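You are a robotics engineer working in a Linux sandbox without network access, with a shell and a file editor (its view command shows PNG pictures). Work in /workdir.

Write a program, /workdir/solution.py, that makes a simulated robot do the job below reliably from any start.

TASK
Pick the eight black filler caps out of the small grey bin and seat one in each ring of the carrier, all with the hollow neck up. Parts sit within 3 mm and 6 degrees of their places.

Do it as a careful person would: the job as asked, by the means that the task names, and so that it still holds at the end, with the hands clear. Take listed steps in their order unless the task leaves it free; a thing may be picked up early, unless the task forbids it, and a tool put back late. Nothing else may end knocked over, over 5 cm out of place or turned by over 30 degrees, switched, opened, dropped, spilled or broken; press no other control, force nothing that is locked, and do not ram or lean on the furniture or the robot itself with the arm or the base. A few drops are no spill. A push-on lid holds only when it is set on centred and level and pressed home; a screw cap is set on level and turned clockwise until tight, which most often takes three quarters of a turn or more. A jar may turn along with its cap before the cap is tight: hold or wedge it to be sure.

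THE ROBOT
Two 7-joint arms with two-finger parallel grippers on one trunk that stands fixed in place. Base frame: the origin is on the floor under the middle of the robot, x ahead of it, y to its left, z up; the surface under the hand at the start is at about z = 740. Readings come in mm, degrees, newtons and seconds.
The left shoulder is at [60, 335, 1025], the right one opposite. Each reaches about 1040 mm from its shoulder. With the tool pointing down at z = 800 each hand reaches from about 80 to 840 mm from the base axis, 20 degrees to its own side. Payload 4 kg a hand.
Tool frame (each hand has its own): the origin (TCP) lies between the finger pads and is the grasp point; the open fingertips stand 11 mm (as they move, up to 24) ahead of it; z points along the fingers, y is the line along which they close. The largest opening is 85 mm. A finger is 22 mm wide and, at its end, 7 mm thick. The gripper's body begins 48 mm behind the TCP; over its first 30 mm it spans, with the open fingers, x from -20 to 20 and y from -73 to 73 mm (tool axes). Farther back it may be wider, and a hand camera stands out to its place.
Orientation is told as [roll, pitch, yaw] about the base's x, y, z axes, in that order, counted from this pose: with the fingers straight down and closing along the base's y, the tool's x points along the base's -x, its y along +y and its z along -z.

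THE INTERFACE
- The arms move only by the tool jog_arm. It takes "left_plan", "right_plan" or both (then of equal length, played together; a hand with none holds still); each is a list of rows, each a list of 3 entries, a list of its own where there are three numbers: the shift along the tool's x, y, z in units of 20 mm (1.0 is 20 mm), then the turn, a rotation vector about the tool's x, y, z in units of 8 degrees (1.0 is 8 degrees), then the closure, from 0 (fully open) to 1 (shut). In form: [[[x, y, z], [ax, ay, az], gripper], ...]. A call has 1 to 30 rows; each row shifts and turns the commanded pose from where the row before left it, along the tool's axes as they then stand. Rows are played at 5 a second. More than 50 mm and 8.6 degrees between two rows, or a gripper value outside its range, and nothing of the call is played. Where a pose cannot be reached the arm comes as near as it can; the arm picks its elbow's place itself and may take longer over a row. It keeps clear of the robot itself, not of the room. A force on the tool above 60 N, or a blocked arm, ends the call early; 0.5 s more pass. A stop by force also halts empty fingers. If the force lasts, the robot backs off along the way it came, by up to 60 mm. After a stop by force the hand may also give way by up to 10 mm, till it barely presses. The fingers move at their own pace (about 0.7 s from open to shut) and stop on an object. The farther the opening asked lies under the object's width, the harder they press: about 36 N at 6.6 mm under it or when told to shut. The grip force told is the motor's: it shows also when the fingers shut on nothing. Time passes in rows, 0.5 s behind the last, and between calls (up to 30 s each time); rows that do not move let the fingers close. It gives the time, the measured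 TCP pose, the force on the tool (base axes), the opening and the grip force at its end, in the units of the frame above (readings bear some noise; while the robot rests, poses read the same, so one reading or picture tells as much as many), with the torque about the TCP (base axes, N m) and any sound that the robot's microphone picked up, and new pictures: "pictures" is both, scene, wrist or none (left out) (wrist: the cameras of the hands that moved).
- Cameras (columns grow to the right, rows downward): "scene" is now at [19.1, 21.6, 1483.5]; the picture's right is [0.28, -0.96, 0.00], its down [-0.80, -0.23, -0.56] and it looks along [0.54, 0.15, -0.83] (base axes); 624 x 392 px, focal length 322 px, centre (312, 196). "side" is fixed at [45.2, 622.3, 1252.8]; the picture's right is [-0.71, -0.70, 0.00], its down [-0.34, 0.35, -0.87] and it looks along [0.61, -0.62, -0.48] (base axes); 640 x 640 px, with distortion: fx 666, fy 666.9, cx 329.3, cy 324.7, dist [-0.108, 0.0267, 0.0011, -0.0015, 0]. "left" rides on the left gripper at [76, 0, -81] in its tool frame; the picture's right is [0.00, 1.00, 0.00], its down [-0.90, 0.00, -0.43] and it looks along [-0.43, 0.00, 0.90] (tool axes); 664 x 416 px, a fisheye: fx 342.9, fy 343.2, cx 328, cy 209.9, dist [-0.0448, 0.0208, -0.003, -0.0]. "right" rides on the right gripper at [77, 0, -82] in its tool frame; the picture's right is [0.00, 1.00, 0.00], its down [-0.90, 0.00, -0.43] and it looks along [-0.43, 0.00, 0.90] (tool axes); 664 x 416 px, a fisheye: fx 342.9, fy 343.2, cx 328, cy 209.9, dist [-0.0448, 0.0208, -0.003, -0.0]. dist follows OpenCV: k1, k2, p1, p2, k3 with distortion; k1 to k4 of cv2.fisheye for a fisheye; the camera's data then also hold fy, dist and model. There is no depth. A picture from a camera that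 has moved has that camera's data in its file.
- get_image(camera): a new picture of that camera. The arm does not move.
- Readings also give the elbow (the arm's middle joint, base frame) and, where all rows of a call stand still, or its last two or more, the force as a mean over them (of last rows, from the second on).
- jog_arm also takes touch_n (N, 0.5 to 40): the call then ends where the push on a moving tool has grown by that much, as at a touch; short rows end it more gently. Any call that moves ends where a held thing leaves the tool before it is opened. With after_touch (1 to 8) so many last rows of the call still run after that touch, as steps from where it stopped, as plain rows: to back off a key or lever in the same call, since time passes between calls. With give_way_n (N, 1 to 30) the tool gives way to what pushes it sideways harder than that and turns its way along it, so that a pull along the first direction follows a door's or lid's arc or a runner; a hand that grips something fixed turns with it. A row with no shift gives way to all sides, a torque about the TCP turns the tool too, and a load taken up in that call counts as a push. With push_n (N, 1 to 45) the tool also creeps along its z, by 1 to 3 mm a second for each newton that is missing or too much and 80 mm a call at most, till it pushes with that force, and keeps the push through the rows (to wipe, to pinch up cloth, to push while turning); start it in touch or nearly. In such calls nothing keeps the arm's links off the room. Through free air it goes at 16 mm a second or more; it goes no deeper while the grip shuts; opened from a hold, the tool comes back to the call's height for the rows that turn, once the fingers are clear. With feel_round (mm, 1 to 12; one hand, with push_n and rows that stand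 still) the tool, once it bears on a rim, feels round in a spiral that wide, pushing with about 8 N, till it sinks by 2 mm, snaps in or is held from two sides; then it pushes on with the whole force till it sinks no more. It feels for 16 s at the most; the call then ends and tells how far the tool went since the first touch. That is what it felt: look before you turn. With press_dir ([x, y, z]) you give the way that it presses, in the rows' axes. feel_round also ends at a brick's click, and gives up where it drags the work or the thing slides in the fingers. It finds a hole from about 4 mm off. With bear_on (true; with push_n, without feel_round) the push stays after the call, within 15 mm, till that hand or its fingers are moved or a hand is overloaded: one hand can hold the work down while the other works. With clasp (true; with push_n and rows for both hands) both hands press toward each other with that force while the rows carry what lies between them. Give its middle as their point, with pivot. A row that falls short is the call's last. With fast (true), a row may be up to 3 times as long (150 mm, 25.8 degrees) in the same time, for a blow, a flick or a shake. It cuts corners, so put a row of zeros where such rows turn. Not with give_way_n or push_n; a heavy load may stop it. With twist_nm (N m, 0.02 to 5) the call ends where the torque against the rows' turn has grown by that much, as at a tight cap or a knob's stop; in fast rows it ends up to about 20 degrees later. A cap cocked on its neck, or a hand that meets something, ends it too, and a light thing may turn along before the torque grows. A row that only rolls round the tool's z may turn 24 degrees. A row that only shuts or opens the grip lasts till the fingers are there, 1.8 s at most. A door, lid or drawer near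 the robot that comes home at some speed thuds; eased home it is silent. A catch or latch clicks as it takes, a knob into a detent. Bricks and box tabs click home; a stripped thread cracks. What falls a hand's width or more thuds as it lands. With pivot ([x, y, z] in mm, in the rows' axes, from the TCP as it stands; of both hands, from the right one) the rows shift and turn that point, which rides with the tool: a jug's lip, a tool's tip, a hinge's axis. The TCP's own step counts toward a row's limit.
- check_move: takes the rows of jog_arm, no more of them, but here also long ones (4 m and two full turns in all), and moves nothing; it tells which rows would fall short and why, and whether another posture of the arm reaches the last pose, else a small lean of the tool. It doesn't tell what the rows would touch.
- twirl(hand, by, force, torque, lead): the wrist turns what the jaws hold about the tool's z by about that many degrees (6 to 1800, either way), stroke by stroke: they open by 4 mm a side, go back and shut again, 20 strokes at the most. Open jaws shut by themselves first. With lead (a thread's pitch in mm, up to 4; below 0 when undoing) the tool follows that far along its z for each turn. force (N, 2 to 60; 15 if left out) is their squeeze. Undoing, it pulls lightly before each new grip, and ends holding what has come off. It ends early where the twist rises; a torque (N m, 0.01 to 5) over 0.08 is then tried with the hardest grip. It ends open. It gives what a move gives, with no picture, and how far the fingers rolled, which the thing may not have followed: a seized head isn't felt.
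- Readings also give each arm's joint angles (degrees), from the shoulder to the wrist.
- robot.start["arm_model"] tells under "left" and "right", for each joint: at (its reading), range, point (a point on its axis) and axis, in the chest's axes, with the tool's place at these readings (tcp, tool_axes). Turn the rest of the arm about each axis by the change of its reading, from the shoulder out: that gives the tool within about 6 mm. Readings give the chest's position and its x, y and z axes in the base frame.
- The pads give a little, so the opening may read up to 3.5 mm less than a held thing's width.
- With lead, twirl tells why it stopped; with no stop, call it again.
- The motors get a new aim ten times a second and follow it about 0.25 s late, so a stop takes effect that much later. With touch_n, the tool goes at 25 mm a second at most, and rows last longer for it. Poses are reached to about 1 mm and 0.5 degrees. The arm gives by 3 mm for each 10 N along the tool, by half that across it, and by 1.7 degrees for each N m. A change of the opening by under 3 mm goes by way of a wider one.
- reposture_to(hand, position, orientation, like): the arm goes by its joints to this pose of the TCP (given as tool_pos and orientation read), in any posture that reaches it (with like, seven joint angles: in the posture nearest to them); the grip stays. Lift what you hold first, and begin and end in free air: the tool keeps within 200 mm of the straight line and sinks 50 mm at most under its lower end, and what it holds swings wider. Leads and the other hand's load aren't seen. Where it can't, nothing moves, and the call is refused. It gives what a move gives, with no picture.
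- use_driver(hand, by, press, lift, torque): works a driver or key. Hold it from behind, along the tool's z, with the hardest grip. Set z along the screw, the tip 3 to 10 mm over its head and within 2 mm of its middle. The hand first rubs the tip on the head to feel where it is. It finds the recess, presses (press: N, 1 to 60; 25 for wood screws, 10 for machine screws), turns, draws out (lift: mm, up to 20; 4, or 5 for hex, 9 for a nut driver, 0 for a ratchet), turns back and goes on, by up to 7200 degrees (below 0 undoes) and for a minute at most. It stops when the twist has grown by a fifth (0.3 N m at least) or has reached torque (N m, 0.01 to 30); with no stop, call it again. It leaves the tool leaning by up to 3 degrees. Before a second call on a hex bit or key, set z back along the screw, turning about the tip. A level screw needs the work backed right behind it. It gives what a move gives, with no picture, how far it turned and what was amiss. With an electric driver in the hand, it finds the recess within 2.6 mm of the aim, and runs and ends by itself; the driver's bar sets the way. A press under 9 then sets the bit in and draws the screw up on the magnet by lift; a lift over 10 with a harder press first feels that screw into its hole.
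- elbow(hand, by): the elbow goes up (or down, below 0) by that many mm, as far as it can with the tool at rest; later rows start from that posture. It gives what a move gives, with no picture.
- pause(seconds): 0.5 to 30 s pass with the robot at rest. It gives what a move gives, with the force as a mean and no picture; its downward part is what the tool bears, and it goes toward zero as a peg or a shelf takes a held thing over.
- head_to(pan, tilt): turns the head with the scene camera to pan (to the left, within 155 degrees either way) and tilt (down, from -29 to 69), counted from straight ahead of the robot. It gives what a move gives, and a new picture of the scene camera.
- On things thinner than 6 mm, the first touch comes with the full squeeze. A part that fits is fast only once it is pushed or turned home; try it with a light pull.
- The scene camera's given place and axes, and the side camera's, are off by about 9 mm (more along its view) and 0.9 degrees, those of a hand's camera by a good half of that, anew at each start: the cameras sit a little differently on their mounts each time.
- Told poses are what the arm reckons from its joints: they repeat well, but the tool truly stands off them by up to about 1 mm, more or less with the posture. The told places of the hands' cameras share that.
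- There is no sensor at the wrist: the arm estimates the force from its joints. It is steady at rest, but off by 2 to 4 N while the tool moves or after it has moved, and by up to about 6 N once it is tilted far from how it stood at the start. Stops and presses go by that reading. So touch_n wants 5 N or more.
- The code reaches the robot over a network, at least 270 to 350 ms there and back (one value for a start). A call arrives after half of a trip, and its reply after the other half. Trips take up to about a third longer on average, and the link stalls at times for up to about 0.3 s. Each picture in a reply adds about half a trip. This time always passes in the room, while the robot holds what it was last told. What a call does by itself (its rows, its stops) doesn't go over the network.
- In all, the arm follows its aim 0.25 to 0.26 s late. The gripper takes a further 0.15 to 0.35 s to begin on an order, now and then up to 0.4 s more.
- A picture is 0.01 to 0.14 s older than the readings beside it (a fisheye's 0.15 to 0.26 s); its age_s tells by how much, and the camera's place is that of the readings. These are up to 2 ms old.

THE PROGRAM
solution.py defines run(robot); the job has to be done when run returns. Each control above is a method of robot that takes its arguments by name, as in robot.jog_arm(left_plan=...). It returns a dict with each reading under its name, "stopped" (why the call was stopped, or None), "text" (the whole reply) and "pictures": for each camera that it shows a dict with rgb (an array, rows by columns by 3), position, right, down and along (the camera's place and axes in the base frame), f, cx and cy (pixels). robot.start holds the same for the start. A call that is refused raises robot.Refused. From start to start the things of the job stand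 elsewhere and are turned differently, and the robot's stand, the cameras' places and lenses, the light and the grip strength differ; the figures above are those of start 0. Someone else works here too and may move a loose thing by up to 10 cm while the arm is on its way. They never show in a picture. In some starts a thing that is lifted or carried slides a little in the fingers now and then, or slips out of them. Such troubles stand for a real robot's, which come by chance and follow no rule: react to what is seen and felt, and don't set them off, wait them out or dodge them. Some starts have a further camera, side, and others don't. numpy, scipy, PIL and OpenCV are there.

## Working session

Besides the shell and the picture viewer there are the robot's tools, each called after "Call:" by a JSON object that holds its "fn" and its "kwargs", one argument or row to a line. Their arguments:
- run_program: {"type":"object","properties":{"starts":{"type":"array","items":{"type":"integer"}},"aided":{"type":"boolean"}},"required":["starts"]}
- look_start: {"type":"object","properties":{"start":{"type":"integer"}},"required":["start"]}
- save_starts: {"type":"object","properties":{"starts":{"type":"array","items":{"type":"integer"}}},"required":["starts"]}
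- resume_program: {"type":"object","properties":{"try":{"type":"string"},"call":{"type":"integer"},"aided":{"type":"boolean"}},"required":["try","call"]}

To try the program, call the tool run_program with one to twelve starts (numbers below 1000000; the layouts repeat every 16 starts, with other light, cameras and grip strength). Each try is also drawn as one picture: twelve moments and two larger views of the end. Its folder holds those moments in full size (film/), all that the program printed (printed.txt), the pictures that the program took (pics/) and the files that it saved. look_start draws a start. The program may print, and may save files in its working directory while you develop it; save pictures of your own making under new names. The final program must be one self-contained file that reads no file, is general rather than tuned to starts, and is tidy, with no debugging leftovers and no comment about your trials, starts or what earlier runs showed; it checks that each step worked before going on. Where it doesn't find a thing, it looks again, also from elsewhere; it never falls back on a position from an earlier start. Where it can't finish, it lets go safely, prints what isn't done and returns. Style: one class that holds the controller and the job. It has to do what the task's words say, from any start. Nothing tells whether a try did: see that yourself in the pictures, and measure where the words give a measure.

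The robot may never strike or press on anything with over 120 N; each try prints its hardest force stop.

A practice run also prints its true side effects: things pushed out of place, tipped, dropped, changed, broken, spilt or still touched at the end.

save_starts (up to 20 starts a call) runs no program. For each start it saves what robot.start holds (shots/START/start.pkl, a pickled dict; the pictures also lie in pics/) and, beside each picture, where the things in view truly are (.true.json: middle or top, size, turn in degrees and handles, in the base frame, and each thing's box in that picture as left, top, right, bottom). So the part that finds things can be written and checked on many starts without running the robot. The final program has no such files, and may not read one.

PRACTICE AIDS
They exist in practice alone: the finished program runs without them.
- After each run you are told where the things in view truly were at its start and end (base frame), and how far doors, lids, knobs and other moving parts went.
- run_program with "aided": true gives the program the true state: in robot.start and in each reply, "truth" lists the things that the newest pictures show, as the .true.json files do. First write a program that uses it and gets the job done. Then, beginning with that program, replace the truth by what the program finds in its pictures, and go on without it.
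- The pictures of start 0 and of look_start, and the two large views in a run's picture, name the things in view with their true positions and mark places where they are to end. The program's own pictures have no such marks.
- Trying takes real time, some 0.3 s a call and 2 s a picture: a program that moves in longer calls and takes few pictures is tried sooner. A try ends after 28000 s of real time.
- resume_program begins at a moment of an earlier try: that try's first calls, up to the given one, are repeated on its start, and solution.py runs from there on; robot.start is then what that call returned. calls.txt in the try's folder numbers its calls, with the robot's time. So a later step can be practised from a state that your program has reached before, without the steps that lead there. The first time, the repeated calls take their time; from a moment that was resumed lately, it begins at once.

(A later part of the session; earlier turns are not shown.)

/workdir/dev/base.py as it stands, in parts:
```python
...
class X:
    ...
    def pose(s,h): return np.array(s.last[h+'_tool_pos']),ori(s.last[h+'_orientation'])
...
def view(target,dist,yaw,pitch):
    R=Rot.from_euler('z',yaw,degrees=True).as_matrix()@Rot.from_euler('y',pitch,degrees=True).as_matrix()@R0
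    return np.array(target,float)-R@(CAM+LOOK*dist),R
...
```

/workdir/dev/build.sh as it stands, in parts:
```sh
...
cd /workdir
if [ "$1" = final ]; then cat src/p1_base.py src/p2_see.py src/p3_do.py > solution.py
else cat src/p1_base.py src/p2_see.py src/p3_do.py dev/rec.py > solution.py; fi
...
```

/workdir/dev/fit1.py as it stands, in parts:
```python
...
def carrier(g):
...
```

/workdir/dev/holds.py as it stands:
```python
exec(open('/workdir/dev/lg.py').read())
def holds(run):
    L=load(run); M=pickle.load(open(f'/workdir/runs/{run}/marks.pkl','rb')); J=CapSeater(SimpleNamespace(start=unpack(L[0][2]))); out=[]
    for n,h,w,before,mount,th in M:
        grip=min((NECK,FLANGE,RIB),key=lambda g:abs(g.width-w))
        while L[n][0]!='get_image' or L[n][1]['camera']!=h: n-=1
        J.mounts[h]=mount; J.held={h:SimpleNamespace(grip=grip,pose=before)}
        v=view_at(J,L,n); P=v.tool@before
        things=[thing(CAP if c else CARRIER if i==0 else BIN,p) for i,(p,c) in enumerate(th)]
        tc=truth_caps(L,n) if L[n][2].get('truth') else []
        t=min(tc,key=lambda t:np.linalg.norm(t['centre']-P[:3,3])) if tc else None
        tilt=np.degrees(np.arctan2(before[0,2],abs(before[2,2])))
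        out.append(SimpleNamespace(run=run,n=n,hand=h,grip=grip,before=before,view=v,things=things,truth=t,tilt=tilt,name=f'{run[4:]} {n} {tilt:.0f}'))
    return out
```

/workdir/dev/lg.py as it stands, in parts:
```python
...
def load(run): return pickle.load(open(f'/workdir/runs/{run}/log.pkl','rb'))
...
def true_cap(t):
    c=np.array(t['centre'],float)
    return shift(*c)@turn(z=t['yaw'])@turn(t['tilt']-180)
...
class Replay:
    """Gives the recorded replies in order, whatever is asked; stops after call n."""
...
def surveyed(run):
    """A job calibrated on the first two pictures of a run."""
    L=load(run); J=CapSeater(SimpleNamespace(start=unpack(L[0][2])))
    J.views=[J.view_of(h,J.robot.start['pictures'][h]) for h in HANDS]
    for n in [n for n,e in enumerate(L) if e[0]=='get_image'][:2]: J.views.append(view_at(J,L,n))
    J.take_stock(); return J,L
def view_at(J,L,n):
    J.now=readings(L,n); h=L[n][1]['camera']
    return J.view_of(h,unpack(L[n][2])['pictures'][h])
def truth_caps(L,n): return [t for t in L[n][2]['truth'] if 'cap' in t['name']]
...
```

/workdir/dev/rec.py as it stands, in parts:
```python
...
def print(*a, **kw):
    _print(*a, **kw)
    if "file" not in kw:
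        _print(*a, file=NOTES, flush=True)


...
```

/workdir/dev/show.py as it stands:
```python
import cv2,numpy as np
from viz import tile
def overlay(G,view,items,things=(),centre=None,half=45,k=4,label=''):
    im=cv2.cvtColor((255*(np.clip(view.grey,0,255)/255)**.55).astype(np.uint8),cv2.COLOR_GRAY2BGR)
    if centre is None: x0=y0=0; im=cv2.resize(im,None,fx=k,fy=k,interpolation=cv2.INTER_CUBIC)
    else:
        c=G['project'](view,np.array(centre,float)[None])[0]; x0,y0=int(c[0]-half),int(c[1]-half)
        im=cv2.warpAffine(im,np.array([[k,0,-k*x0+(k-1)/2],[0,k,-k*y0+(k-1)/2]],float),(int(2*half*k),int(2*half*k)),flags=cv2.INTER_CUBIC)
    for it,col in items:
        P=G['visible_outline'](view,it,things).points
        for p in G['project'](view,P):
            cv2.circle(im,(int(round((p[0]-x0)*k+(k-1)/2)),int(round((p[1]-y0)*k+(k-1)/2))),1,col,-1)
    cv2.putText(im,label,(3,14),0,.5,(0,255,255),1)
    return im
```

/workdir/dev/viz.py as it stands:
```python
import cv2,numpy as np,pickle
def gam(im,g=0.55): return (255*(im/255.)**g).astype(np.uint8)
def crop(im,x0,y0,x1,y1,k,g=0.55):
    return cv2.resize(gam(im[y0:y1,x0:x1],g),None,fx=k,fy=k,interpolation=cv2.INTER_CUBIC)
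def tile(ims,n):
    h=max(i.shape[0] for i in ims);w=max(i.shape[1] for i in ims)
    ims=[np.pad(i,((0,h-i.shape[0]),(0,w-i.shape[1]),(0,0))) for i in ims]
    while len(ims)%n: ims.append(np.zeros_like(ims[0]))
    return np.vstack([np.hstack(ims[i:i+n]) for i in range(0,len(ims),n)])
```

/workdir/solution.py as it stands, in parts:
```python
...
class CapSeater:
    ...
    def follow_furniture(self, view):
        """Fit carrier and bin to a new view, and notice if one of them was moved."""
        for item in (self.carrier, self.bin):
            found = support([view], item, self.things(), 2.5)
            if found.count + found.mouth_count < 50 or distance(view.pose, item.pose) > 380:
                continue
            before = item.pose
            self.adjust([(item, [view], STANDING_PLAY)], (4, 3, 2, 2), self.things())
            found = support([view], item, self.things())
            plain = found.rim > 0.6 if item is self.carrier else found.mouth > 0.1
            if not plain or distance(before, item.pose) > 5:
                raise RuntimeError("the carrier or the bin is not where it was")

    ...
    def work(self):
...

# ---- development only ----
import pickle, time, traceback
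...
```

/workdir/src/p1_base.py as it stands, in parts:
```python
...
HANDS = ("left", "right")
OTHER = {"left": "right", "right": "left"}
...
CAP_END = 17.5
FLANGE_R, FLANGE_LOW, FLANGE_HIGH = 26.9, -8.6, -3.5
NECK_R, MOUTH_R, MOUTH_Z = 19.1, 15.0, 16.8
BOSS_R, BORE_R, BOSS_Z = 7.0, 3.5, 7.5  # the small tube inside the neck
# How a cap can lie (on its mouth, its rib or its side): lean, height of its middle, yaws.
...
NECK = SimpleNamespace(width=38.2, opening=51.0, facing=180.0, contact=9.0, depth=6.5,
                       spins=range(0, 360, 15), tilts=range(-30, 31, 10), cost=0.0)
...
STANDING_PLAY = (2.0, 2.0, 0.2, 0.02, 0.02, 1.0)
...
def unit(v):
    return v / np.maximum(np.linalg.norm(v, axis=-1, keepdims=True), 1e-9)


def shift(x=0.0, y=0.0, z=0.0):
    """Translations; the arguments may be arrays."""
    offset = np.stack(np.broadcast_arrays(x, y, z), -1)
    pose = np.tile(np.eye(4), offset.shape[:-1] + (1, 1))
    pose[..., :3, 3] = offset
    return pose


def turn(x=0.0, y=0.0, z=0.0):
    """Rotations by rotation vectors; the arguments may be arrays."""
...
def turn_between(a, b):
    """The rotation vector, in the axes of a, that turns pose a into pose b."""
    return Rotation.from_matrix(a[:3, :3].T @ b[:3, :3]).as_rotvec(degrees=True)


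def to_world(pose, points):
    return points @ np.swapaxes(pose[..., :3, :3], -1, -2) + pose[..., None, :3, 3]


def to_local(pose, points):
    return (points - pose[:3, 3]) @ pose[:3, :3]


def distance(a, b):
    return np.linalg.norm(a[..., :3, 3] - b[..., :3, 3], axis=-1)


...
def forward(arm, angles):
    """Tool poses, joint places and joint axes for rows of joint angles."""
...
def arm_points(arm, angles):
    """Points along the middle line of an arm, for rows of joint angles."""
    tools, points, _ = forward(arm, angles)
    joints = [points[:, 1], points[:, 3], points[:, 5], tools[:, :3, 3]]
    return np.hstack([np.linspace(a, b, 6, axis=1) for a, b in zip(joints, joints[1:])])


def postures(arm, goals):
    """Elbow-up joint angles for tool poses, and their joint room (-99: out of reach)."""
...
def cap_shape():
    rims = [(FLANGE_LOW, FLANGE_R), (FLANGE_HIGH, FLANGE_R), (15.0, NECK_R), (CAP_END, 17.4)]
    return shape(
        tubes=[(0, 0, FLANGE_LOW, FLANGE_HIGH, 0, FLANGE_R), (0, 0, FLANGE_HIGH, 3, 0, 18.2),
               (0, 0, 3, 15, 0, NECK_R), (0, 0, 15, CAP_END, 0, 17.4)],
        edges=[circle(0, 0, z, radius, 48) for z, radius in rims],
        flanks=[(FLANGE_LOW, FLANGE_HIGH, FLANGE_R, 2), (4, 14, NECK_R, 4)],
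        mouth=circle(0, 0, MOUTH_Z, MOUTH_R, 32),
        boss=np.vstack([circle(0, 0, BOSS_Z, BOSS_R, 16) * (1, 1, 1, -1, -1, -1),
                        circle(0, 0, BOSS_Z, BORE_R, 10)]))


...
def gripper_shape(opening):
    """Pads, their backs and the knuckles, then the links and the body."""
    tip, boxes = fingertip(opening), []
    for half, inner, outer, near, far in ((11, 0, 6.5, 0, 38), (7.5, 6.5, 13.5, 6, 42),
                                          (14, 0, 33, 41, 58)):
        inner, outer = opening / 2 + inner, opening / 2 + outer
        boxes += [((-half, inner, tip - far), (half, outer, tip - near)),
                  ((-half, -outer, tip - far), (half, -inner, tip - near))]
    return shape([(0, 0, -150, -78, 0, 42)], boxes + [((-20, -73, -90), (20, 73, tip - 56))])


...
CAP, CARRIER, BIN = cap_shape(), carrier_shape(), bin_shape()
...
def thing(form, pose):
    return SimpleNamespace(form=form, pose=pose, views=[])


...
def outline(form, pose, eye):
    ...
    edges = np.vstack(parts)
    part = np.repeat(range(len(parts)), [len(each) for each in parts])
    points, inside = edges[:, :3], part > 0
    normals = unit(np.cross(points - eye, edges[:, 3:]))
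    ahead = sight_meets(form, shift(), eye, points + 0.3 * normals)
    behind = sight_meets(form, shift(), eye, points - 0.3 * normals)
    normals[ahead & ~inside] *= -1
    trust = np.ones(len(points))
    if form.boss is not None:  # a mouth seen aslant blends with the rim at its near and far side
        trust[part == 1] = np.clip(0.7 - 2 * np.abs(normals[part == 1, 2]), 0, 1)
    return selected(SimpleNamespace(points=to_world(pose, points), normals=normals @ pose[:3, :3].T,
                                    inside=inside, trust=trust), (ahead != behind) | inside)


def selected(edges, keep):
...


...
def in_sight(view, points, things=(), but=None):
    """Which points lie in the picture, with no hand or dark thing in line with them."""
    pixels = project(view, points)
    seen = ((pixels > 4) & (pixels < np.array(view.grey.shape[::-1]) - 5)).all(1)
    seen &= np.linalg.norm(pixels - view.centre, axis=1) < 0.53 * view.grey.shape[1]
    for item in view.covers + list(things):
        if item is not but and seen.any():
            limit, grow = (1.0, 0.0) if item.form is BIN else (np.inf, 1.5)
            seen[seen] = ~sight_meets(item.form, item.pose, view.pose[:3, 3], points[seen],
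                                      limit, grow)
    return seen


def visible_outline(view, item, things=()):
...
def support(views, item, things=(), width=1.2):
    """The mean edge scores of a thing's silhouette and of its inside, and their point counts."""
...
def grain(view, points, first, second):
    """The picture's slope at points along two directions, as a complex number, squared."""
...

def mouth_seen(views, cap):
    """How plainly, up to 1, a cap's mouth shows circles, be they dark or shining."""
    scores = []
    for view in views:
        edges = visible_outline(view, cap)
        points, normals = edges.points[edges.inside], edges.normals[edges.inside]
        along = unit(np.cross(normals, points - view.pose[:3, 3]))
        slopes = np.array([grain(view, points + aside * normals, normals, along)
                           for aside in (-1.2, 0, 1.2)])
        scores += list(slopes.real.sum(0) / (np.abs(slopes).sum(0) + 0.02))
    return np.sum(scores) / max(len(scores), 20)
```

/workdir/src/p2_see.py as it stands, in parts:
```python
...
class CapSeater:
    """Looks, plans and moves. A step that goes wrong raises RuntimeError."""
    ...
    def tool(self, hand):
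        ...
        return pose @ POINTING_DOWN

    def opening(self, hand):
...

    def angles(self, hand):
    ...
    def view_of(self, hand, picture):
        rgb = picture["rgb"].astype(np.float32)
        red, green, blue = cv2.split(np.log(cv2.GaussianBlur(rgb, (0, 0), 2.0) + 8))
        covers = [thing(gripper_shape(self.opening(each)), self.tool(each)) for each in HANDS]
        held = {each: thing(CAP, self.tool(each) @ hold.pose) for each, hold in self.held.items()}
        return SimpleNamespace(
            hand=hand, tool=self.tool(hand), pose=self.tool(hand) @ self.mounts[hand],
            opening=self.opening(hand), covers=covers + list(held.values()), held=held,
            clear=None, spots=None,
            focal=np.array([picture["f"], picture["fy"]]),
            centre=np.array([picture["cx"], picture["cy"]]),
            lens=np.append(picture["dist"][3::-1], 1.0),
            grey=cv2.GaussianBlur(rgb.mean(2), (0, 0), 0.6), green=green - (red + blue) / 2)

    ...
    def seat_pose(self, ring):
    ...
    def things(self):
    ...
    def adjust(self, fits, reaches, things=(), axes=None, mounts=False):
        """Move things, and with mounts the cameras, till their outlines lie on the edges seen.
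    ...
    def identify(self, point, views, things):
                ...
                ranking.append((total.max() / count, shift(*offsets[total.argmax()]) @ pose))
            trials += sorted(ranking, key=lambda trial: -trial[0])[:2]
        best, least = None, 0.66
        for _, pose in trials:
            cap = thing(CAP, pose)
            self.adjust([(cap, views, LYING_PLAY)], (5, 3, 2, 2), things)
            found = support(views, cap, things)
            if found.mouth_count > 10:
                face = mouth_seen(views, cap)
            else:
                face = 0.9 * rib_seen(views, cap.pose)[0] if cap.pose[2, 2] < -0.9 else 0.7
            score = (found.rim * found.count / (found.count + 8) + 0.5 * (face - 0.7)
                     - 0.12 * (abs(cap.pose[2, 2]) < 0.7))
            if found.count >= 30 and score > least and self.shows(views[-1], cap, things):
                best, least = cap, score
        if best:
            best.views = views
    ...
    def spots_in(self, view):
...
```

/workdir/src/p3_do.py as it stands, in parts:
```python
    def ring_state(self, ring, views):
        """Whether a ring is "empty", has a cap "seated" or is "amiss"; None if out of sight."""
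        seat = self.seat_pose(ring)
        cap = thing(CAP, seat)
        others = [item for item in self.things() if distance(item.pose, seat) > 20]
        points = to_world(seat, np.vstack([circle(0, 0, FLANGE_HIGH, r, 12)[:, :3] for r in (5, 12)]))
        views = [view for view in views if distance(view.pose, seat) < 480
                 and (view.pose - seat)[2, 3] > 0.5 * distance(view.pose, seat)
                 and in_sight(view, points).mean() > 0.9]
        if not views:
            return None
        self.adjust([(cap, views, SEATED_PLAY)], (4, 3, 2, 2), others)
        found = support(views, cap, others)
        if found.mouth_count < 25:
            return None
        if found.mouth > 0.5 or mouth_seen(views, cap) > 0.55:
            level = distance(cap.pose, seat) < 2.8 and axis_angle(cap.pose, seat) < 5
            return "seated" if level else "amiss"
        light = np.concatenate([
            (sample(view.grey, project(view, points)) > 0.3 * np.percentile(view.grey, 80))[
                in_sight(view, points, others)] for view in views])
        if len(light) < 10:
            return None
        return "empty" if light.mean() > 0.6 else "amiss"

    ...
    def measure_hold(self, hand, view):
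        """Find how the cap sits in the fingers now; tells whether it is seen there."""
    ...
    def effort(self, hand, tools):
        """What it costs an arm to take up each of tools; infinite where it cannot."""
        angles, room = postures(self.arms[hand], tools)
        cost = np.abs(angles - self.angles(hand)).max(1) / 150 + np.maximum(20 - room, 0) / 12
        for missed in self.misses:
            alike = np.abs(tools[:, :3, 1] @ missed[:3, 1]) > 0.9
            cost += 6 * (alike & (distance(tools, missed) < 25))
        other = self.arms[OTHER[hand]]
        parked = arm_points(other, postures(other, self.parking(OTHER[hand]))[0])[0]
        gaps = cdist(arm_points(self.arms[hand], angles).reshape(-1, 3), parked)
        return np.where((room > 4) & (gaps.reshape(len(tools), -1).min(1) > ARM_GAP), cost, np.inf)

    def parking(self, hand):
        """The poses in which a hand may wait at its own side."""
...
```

View /workdir/v/a.png

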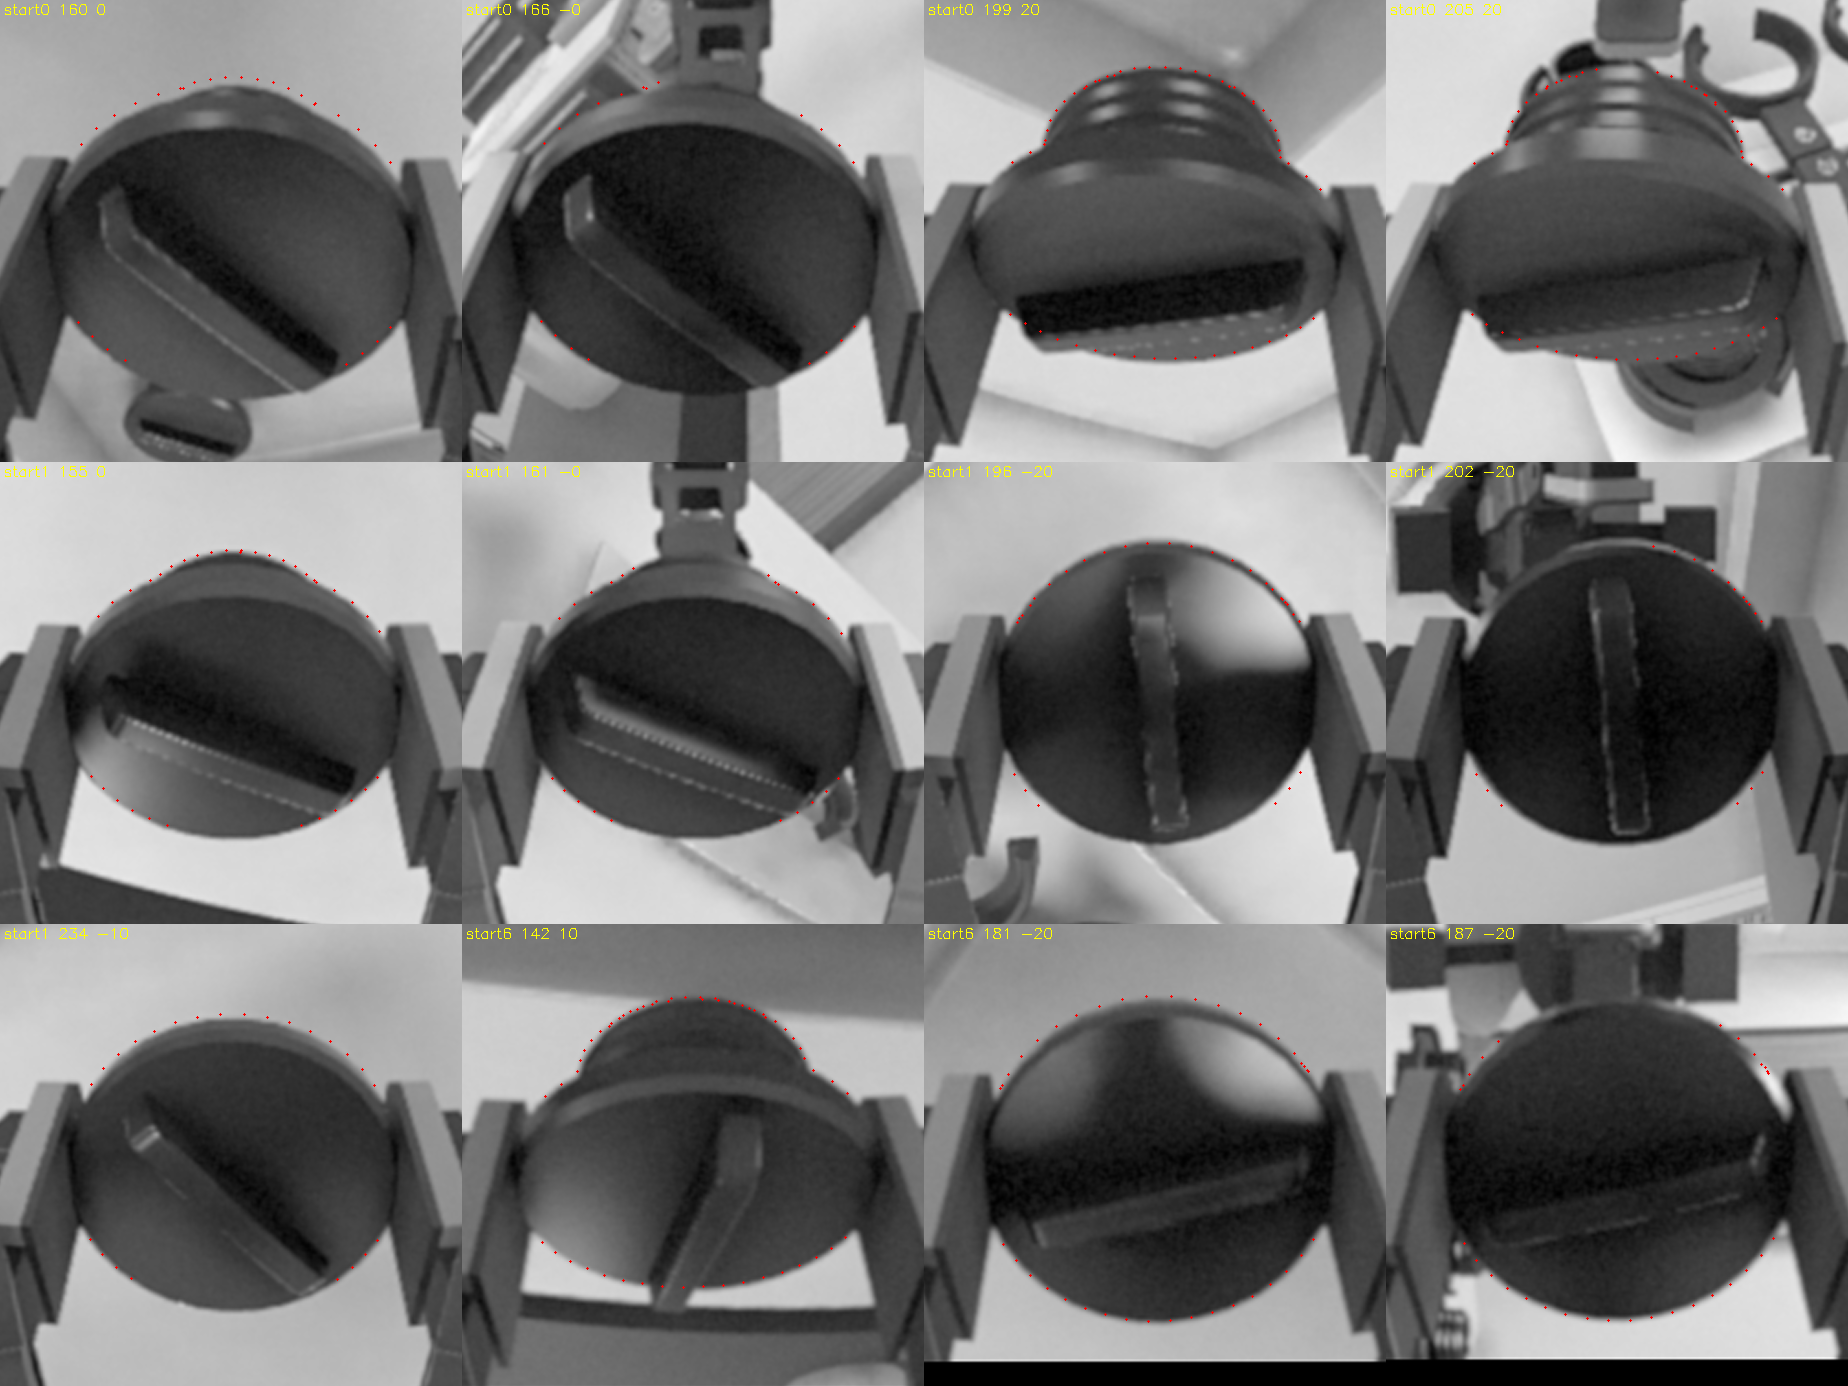

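```bash
cd /workdir && python3 - <<'E'
def sub(path, old, new, count=1):
    s=open(path).read(); assert s.count(old)>=1,(path,old); open(path,'w').write(s.replace(old,new,count))
P1,P2,P3='src/p1_base.py','src/p2_see.py','src/p3_do.py'
sub(P1,'FLANGE_R, FLANGE_LOW, FLANGE_HIGH = 26.9, -8.6, -3.5','FLANGE_R, FLANGE_LOW, FLANGE_HIGH = 26.7, -8.7, -3.6')
sub(P1,'NECK_R, MOUTH_R, MOUTH_Z = 19.1, 15.0, 16.8','NECK_R, MOUTH_R, MOUTH_Z = 18.9, 15.3, 16.7')
sub(P1,'BOSS_R, BORE_R, BOSS_Z = 7.0, 3.5, 7.5','BOSS_R, BORE_R, BOSS_Z = 6.5, 3.85, 7.45')
sub(P1,'''(15.0, NECK_R), (CAP_END, 17.4)]''','''(15.4, NECK_R), (17.0, 17.7)]''')
sub(P1,'''(0, 0, 3, 15, 0, NECK_R), (0, 0, 15, CAP_END, 0, 17.4)],''','''(0, 0, 3, 15.4, 0, NECK_R), (0, 0, 15.4, 17.0, 0, 17.7)],''')
sub(P1,'''                                          (14, 0, 33, 41, 58)):''','''                                          (14, 0, 33, 41, 58), (20, -3, 31, 56, 75)):''')
sub(P1,'''    """Pads, their backs and the knuckles, then the links and the body."""''','''    """Pads, their backs, the knuckles and the links, then the body."""''')
sub(P1,'((-20, -73, -90), (20, 73, tip - 56))','((-20, -73, -90), (20, 73, -48))')
sub(P1,'''    if form.boss is not None:  # a mouth seen aslant blends with the rim at its near and far side
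        trust[part == 1] = np.clip(0.7 - 2 * np.abs(normals[part == 1, 2]), 0, 1)
''','''    if form.boss is not None:  # the mouth's edge is rounded, and wanders with the light
        trust[part == 1] = 0.05
''')
E
cat > dev/t_slide.py <<'E'
exec(open('/workdir/dev/holds.py').read())
H=sum([holds(r) for r in sys.argv[2:]],[]); rng=np.random.default_rng(0); amp=float(sys.argv[1])
H=[h for h in H if abs(h.tilt-round(h.tilt,-1))<1 and np.linalg.norm(to_local(h.view.tool,np.array(h.truth['centre']))-h.before[:3,3])<2]
J=CapSeater.__new__(CapSeater); R=[]
for h in H:
    v=h.view; J.things=lambda:h.things
    wrong=shift(rng.uniform(-1,1)*amp,0,rng.uniform(-1,1)*amp)@h.before@turn(y=rng.uniform(-2,2)*amp)
    J.held={h.hand:SimpleNamespace(grip=h.grip,pose=wrong)}; v.held[h.hand].pose=v.tool@wrong
    ok=J.measure_hold(h.hand,v); a=J.held[h.hand].pose; f=support([v],v.held[h.hand],h.things,.8)
    e=to_local(h.before,to_world(a,np.array([[0,0,-6.]])))[0]+(0,0,6); th=turn_between(h.before,a)[1]
    R.append((h.grip is NECK,round(h.tilt),e[0],e[2],th,f.count))
    if abs(e[0])>1.5 or abs(e[2])>2.5 or abs(th)>4 or not ok: print(h.name,h.grip.width,ok,e,round(th,1),f'{f.rim:.2f}/{f.count} {f.mouth:.2f}/{f.mouth_count}')
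R=np.array(R)
for g in (1,0):
    for t in np.unique(R[R[:,0]==g,1]):
        m=(R[:,0]==g)&(R[:,1]==t); print('neck' if g else 'flange',t,m.sum(),'mean',R[m,2:].mean(0),'rms',np.sqrt((R[m,2:5]**2).mean(0)))
E
python3 dev/t_slide.py 6 008_start{0,1,6,9} > /tmp/a.txt & python3 dev/t_slide.py 0 008_start{0,1,6,9}; wait; cat /tmp/a.txt
```

```text
start0 166 -0 53.8 True [-4.4  0.   1.9] 1.1 0.81/33 0.00/0
start1 202 -20 53.8 True [ 1.7 -0.3  2.7] -36.2 1.00/38 0.00/0
neck -30.0 4 mean [-0.2  0.3  0.9 43.2] rms [0.3 0.4 1.8]
neck -20.0 6 mean [ 0.   0.2 -0.  32.2] rms [0.1 0.3 0. ]
neck -10.0 10 mean [ 0.1  0.   0.  29.7] rms [0.1 0.2 0. ]
neck 0.0 14 mean [-0.1 -0.3 -0.1 33.1] rms [0.4 0.6 0.3]
neck 10.0 8 mean [ 0.3  0.3  0.  29.9] rms [0.4 0.3 0. ]
neck 20.0 6 mean [-0.1 -0.  -0.  13.3] rms [0.2 0.1 0. ]
flange -20.0 6 mean [ 0.5  0.6 -6.  37.3] rms [ 0.8  1.1 14.8]
flange -10.0 1 mean [-0.4 -0.3 -0.  34. ] rms [0.4 0.3 0. ]
flange 0.0 6 mean [-0.9  0.1  0.2 34.7] rms [1.8 0.8 0.4]
flange 10.0 1 mean [ 0.1 -0.2 -0.  58. ] rms [0.1 0.2 0. ]
flange 20.0 2 mean [ 0.2 -0.  -0.  42. ] rms [0.2 0.1 0. ]
start0 21 -10 38.2 True [ 3.8 -0.4 -2.2] -5.2 0.98/38 0.84/51
start0 24 -10 38.2 True [ 5.4 -0.4 -3.5] -2.6 0.98/37 0.90/50
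start0 47 10 38.2 True [ 3.8 -0.2 -3.9] -6.3 0.40/22 0.74/56
start0 67 20 38.2 True [-2.7  0.1  6.8] 5.5 0.76/6 0.26/54
start0 70 20 38.2 True [ 2.  -0.1 -5.5] 1.0 1.00/9 0.36/58
start0 93 -30 38.2 True [ 4.3  0.1 -0.1] 3.5 0.77/32 0.00/0
start0 166 -0 53.8 True [-3.7  0.1  1.7] 0.3 0.80/30 0.00/0
start0 176 -0 38.2 True [ 0.7 -0.  -2.1] -4.2 1.00/34 0.88/58
start0 218 0 38.2 True [ 2.1 -0.1 -2.1] -3.9 1.00/28 0.91/56
start1 23 10 38.2 True [ 1.7 -0.  -0.4] -3.2 0.99/35 0.94/57
start1 71 20 38.2 True [-2.7 -0.   0.3] 14.3 1.00/34 0.53/57
start1 133 10 38.2 True [-0.4 -0.1 -1.1] 11.9 1.00/38 0.47/54
start1 155 0 53.8 True [ 0.1 -0.1 -2.7] 5.7 0.95/52 0.00/0
start1 196 -20 53.8 True [ 1.4 -0.   4.3] -30.9 0.98/46 0.00/0
start1 202 -20 53.8 True [ 0.9 -0.2  4.4] -32.2 1.00/41 0.00/0
start1 234 -10 53.8 True [-2.4  0.   4.4] -7.8 1.00/44 0.00/0
start6 21 -0 38.2 True [ 5.9  0.  -3.7] -5.8 0.89/20 0.92/54
start6 45 -20 38.2 True [-1.7  0.1  0.6] 3.8 0.90/40 0.83/32
start6 48 -20 38.2 True [-1.5 -0.   0.8] 10.4 0.86/37 0.00/0
start6 69 -20 38.2 True [ 1.7 -0.1 -0.6] 0.3 0.94/42 0.87/38
start6 72 -20 38.2 True [ 1.6 -0.  -0.4] -1.6 0.98/33 0.75/39
start6 99 -10 38.2 True [ 3.7 -0.  -3. ] 0.6 0.39/11 0.91/48
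start6 120 -0 38.2 True [ 3.1  0.1 -2. ] -6.3 0.93/53 0.87/55
start6 158 -0 38.2 True [ 1.7  0.  -1.5] 1.3 1.00/45 0.73/53
start6 161 0 38.2 True [ 3.6 -0.1 -2.5] -5.0 1.00/46 0.89/57
start6 181 -20 53.8 True [-0.8  0.1  2.7] -7.9 0.99/48 0.00/0
start6 187 -20 53.8 True [1.2 0.1 4.1] -40.6 0.95/37 0.00/0
start9 25 10 38.2 True [ 1.9 -0.   0.6] -8.5 0.86/19 0.77/52
start9 92 20 38.2 True [ 1.5  0.3 -2.8] -2.2 0.55/17 0.51/57
start9 95 20 38.2 True [ 1.1  0.1 -0.2] -5.1 0.86/18 0.56/56
start9 144 -0 53.8 True [-3.4  0.   6.7] -13.3 0.85/34 0.00/0
start9 184 -20 53.8 True [ 1.9 -0.1  3.1] -34.5 1.00/39 0.00/0
neck -30.0 4 mean [ 1.1  0.2  1.6 42.5] rms [2.2 0.5 2.4]
neck -20.0 6 mean [-0.4  0.4  2.7 33.5] rms [1.5 0.7 4.7]
neck -10.0 10 mean [ 1.3 -0.9 -0.4 30.4] rms [2.4 1.7 2.6]
neck 0.0 14 mean [ 1.1 -1.1 -2.6 35.9] rms [2.2 1.7 3.4]
neck 10.0 8 mean [ 1.1 -0.7 -0.9 28.8] rms [1.7 1.7 5.8]
neck 20.0 6 mean [ 0.  -0.4  1.9 16.8] rms [2.  3.7 6.7]
flange -20.0 6 mean [  0.9   3.2 -24.3  42.5] rms [ 1.2  3.5 28.6]
flange -10.0 1 mean [-2.4  4.4 -7.8 44. ] rms [2.4 4.4 7.8]
flange 0.0 6 mean [-1.4  0.9 -1.8 35.5] rms [2.1 3.2 6.1]
flange 10.0 1 mean [ 0.6 -0.9  0.2 58. ] rms [0.6 0.9 0.2]
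flange 20.0 2 mean [ 1.  -0.9 -0.6 41.5] rms [1.  1.  0.7]
```

```bash
cd /workdir && cat > dev/t_x.py <<'E'
exec(open('/workdir/dev/holds.py').read())
ims=[]
for run,n0 in (('008_start0',225),('008_start6',207)):
    L=load(run); M=pickle.load(open(f'/workdir/runs/{run}/marks.pkl','rb')); J,_=surveyed(run)
    n=next(i for i in range(n0,len(L)) if L[i][0]=='get_image')
    J.filled={r for r in range(8) if any(np.linalg.norm(np.array(t['centre'])-J.seat_pose(r)[:3,3])<5 for e in L[n-8:n+1] if e[0]=='get_image' for t in e[2]['truth'])}
    J.caps=[min(J.caps,key=lambda c:np.linalg.norm(c.pose[:2,3]-(780,-30)))]
    v=view_at(J,L,n); print(n,J.filled,v.tool[:3,3],[ (support([v],i,J.things(),2.5),distance(v.pose,i.pose)) for i in (J.carrier,J.bin,J.caps[0])], J.spots_in(v))
    ims.append(show.overlay(G,v,[(J.carrier,(0,0,255)),(J.bin,(0,255,0)),(J.caps[0],(255,0,0))],J.things(),None,k=1.4))
cv2.imwrite('/workdir/v/a.png',tile(ims,2))
E
python3 dev/t_x.py
```

```text
229 {0, 1, 2, 3, 4, 6, 7} [789.2 -26.5 884.6] [(namespace(rim=np.float64(0.8664077123006185), mouth=np.float32(0.0), both=np.float32(0.62381357), count=np.int64(18), mouth_count=np.int64(0)), np.float64(422.5821956961848)), (namespace(rim=np.float32(0.0), mouth=np.float64(0.44117595672607424), both=np.float32(0.44117597), count=np.int64(0), mouth_count=np.int64(50)), np.float64(300.0177999787715)), (namespace(rim=np.float64(0.4942781690140845), mouth=np.float32(0.0), both=np.float32(0.49427816), count=np.int64(71), mouth_count=np.int64(0)), np.float64(222.92637297846514))] [[710.  234.  762.5]
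 [791.  -36.  762.5]]
210 {0, 1, 2, 3, 4, 6, 7} [732.5 -42.  884.7] [(namespace(rim=np.float32(0.0), mouth=np.float32(0.0), both=np.float32(0.0), count=np.int64(0), mouth_count=np.int64(0)), np.float64(431.1042735964875)), (namespace(rim=np.float32(0.0), mouth=np.float64(0.5584190770199424), both=np.float32(0.55841905), count=np.int64(0), mouth_count=np.int64(76)), np.float64(294.60770196500073)), (namespace(rim=np.float64(0.017733475257610452), mouth=np.float32(0.0), both=np.float32(0.017733475), count=np.int64(58), mouth_count=np.int64(0)), np.float64(222.22078334315214))] [[ 746.   -27.   762.4]
 [ 482.  -276.   762.4]
 [ 485.  -147.   762.4]]
```

View /workdir/v/a.png

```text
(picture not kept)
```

```bash
cd /workdir && python3 - <<'E'
def sub(path, old, new, count=1):
    s=open(path).read(); assert s.count(old)>=1,(path,old); open(path,'w').write(s.replace(old,new,count))
def between(path,a,b,new):
    s=open(path).read(); i=s.index(a); j=s.index(b,i) if b else len(s); open(path,'w').write(s[:i]+new+s[j:])
P1,P2,P3='src/p1_base.py','src/p2_see.py','src/p3_do.py'
between(P1,'def mouth_seen(',None,'''def traced(views, item, things=(), inside_only=False):
    """How plainly, up to 1, edges run along an outline, whichever side is the darker one."""
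    scores = []
    for view in views:
        edges = visible_outline(view, item, things)
        edges = selected(edges, edges.inside | (not inside_only))
        along = unit(np.cross(edges.normals, edges.points - view.pose[:3, 3]))
        slopes = np.array([grain(view, edges.points + aside * edges.normals, edges.normals, along)
                           for aside in (-1.2, 0, 1.2)])
        scores += list(slopes.real.sum(0) / (np.abs(slopes).sum(0) + 0.02))
    return np.sum(scores) / max(len(scores), 20)
''')
sub(P2,'face = mouth_seen(views, cap)','face = traced(views, cap, inside_only=True)')
sub(P3,'mouth_seen(views, cap) > 0.55','traced(views, cap, inside_only=True) > 0.55')
sub(P1,'    for item in view.covers + list(things):','    for item in [*view.hands, *view.held.values(), *things]:')
sub(P2,'''        covers = [thing(gripper_shape(self.opening(each)), self.tool(each)) for each in HANDS]
''','''        hands = [thing(gripper_shape(self.opening(each)), self.tool(each)) for each in HANDS]
''')
sub(P2,'covers=covers + list(held.values()), held=held,','hands=hands, held=held,')
sub(P1,'''    """Points along the middle line of an arm, for rows of joint angles."""
    tools, points, _ = forward(arm, angles)
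    joints = [points[:, 1], points[:, 3], points[:, 5], tools[:, :3, 3]]
''','''    """Points along the middle line of an arm and at its camera, for rows of joint angles."""
    tools, points, _ = forward(arm, angles)
    joints = [points[:, 1], points[:, 3], points[:, 5], tools[:, :3, 3],
              (tools @ shift(70, 0, -92))[:, :3, 3]]
''')
sub(P3,'''        parked = arm_points(other, postures(other, self.parking(OTHER[hand]))[0])[0]
''','''        parked = np.vstack(arm_points(other, postures(other, self.parking(OTHER[hand]))[0]))
''')
E
cat > dev/t_x.py <<'E'
exec(open('/workdir/dev/lg.py').read())
for run in sys.argv[1:]:
    J,L=surveyed(run); C,B=J.carrier.pose,J.bin.pose; out=[]; A=[];F=[];BB=[];CC=[]
    for n,e in enumerate(L[:235]):
        if e[0]!='get_image': continue
        v=view_at(J,L,n); tc=[t for t in truth_caps(L,n)]
        caps=[thing(CAP,true_cap(t)) for t in tc]; th=[J.carrier,J.bin]+caps
        for c,t in zip(caps,tc):
            if t['tilt'] in (0,162) and t['centre'][2]<770 and np.linalg.norm(t['centre'][:2]-v.tool[:2,3])<60:
                c.pose=min(J.caps,key=lambda k:distance(k.pose,c.pose)).pose
                A.append((traced([v],c,th),support([v],c,th,1.8).both))
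                for d in ((8,0),(0,-15),(-25,25),(-60,0),(0,60)):
                    m=thing(CAP,shift(*d)@c.pose); o=[i for i in th if i is not c]; F.append((np.hypot(*d),traced([v],m,o),support([v],m,o,1.8).both))
        for it,lst in ((J.bin,BB),(J.carrier,CC)):
            f=support([v],it,th,2.5)
            if f.count+f.mouth_count>=50 and distance(v.pose,it.pose)<380:
                r=[]
                for d in ((0,0),(14,14),(-30,25)):
                    m=thing(it.form,shift(*d)@it.pose); o=[i for i in th if i is not it]; J.adjust([(m,[v],STANDING_PLAY)],(4,3,2,2),o); r+=[traced([v],m,o),support([v],m,o).both]
                lst.append(r)
    np.set_printoptions(precision=2)
    F=np.array(F); P=lambda a:np.percentile(a,(0,10,50,90,100),axis=0).T
    print(run,'caps true',P(A).tolist().__repr__()[:0],*P(A)); [print('   off',d,*P(F[F[:,0]==d,1:])) for d in np.unique(F[:,0])]
    print('  bin',*P(BB)); print('  carrier',*P(CC))
E
python3 dev/t_x.py 008_start0 008_start1 > /tmp/a.txt & python3 dev/t_x.py 008_start6 008_start9; wait; cat /tmp/a.txt
```

```text
008_start6 caps true  [0.71 0.81 0.89 0.94 0.95] [0.1  0.57 0.96 0.99 1.  ]
   off 8.0 [0.16 0.2  0.3  0.39 0.45] [0.17 0.21 0.31 0.35 0.35]
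   off 15.0 [-0.03  0.03  0.15  0.27  0.29] [-0.05  0.04  0.16  0.23  0.27]
   off 35.35533905932738 [-0.25 -0.09 -0.04  0.06  0.09] [-0.15 -0.11  0.03  0.15  0.17]
   off 60.0 [-0.1  -0.06  0.01  0.05  0.19] [-0.12 -0.06 -0.02  0.04  0.15]
  bin [0.81 0.81 0.88 0.91 0.92] [0.47 0.48 0.58 0.69 0.7 ] [-0.02  0.01  0.09  0.22  0.38] [-0.11 -0.01  0.02  0.14  0.22] [-0.    0.    0.07  0.13  0.15] [-0.03 -0.01  0.04  0.07  0.08]
  carrier [0.88 0.91 0.95 0.96 0.96] [0.89 0.91 0.99 0.99 1.  ] [0.04 0.07 0.14 0.2  0.24] [-0.03 -0.01  0.04  0.08  0.1 ] [0.   0.02 0.07 0.14 0.19] [0.03 0.05 0.09 0.12 0.17]
008_start9 caps true  [0.66 0.77 0.93 0.95 0.96] [0.59 0.68 0.95 1.   1.  ]
   off 8.0 [0.22 0.24 0.33 0.4  0.42] [0.16 0.19 0.28 0.34 0.36]
   off 15.0 [-0.    0.01  0.08  0.14  0.27] [-0.01  0.06  0.14  0.19  0.2 ]
   off 35.35533905932738 [-0.08 -0.05 -0.    0.08  0.1 ] [-0.12 -0.11 -0.02  0.08  0.15]
   off 60.0 [-0.09 -0.07 -0.    0.08  0.17] [-0.11 -0.05 -0.02  0.06  0.17]
  bin [0.85 0.85 0.88 0.91 0.91] [0.57 0.57 0.61 0.67 0.71] [0.   0.01 0.19 0.27 0.48] [-0.14 -0.02  0.03  0.12  0.14] [-0.03 -0.02  0.02  0.13  0.23] [-0.1  -0.05  0.01  0.04  0.04]
  carrier [0.72 0.88 0.94 0.96 0.97] [0.79 0.89 0.97 1.   1.  ] [-0.15  0.04  0.08  0.13  0.31] [-0.2  -0.08  0.01  0.04  0.07] [-0.02 -0.01  0.04  0.08  0.15] [-0.07 -0.05 -0.02  0.01  0.17]
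008_start0 caps true  [0.75 0.8  0.89 0.95 0.96] [0.5  0.75 0.94 0.99 1.  ]
   off 8.0 [0.19 0.24 0.3  0.4  0.48] [0.15 0.22 0.27 0.37 0.43]
   off 15.0 [0.02 0.04 0.1  0.19 0.29] [-0.04  0.05  0.14  0.2   0.43]
   off 35.35533905932738 [-0.06 -0.05 -0.01  0.06  0.13] [-0.14 -0.1  -0.02  0.01  0.04]
   off 60.0 [-0.12 -0.07  0.02  0.06  0.12] [-0.08 -0.06 -0.02  0.06  0.11]
  bin [0.79 0.82 0.87 0.93 0.94] [0.47 0.48 0.62 0.77 0.83] [-0.2  -0.09  0.04  0.18  0.23] [-0.05 -0.04  0.03  0.05  0.08] [-0.13 -0.06  0.05  0.27  0.38] [-0.12 -0.06  0.01  0.05  0.07]
  carrier [0.78 0.91 0.94 0.96 0.97] [0.77 0.95 0.97 1.   1.  ] [-0.06  0.03  0.12  0.24  0.29] [-0.11 -0.08 -0.02  0.01  0.05] [-0.15 -0.08 -0.01  0.01  0.03] [-0.03 -0.03  0.    0.04  0.17]
008_start1 caps true  [0.67 0.74 0.88 0.95 0.96] [0.61 0.68 0.87 0.96 0.99]
   off 8.0 [0.23 0.24 0.38 0.44 0.46] [0.17 0.22 0.32 0.37 0.4 ]
   off 15.0 [-0.03  0.01  0.09  0.21  0.28] [-0.02  0.07  0.16  0.2   0.24]
   off 35.35533905932738 [-0.11 -0.07 -0.02  0.03  0.08] [-0.1  -0.07 -0.01  0.04  0.05]
   off 60.0 [-0.07 -0.05  0.01  0.05  0.16] [-0.13 -0.04 -0.01  0.04  0.07]
  bin [0.77 0.78 0.85 0.91 0.91] [0.43 0.47 0.55 0.68 0.68] [-0.06 -0.04  0.09  0.38  0.46] [-0.25 -0.18  0.02  0.07  0.1 ] [-0.07 -0.06  0.03  0.09  0.42] [-0.04 -0.03 -0.02  0.    0.05]
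  carrier [0.88 0.92 0.95 0.97 0.97] [0.92 0.95 0.98 1.   1.  ] [0.1  0.11 0.17 0.26 0.32] [-0.05 -0.03  0.    0.05  0.06] [-0.06 -0.03  0.02  0.08  0.12] [-0.03 -0.    0.06  0.09  0.11]
```

```bash
cd /workdir && cat > dev/t_x.py <<'E'
exec(open('/workdir/dev/lg.py').read())
src=open('/workdir/runs/008_start0/solution.py').read().split('# ---- development only')[0]
src=src.replace('''            plain = found.rim > 0.6''','''            print(self.robot.i,"carrier" if item is self.carrier else "bin",item.pose[:3,3],round(float(distance(before,item.pose)),1),round(float(found.both),2),found.count+found.mouth_count) if self.robot.i>140 else 0
            plain = found.rim > 0.6''')
g={}; exec(src,g); L=load('008_start0'); J=g['CapSeater'](Replay(L,230))
try: J.work()
except Stop as e: print('stop',e)
E
python3 dev/t_x.py
```

```text
Looking again: the fingers met something on the way to a cap.
151 bin [ 672.8 -109.2  739.3] 0.9 0.78 84
154 bin [ 672.8 -108.8  739.2] 0.4 0.84 70
176 carrier [588.  220.6 739.4] 0.4 0.99 56
190 bin [ 673.6 -108.8  739.2] 0.7 0.28 66
215 carrier [587.6 220.9 739.4] 0.5 0.98 108
218 carrier [587.6 220.9 739.5] 0.1 0.96 92
229 bin [ 674.9 -109.3  739.1] 1.4 -0.09 51
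Looking again: the carrier or the bin is not where it was.
stop 230 reposture_to
```

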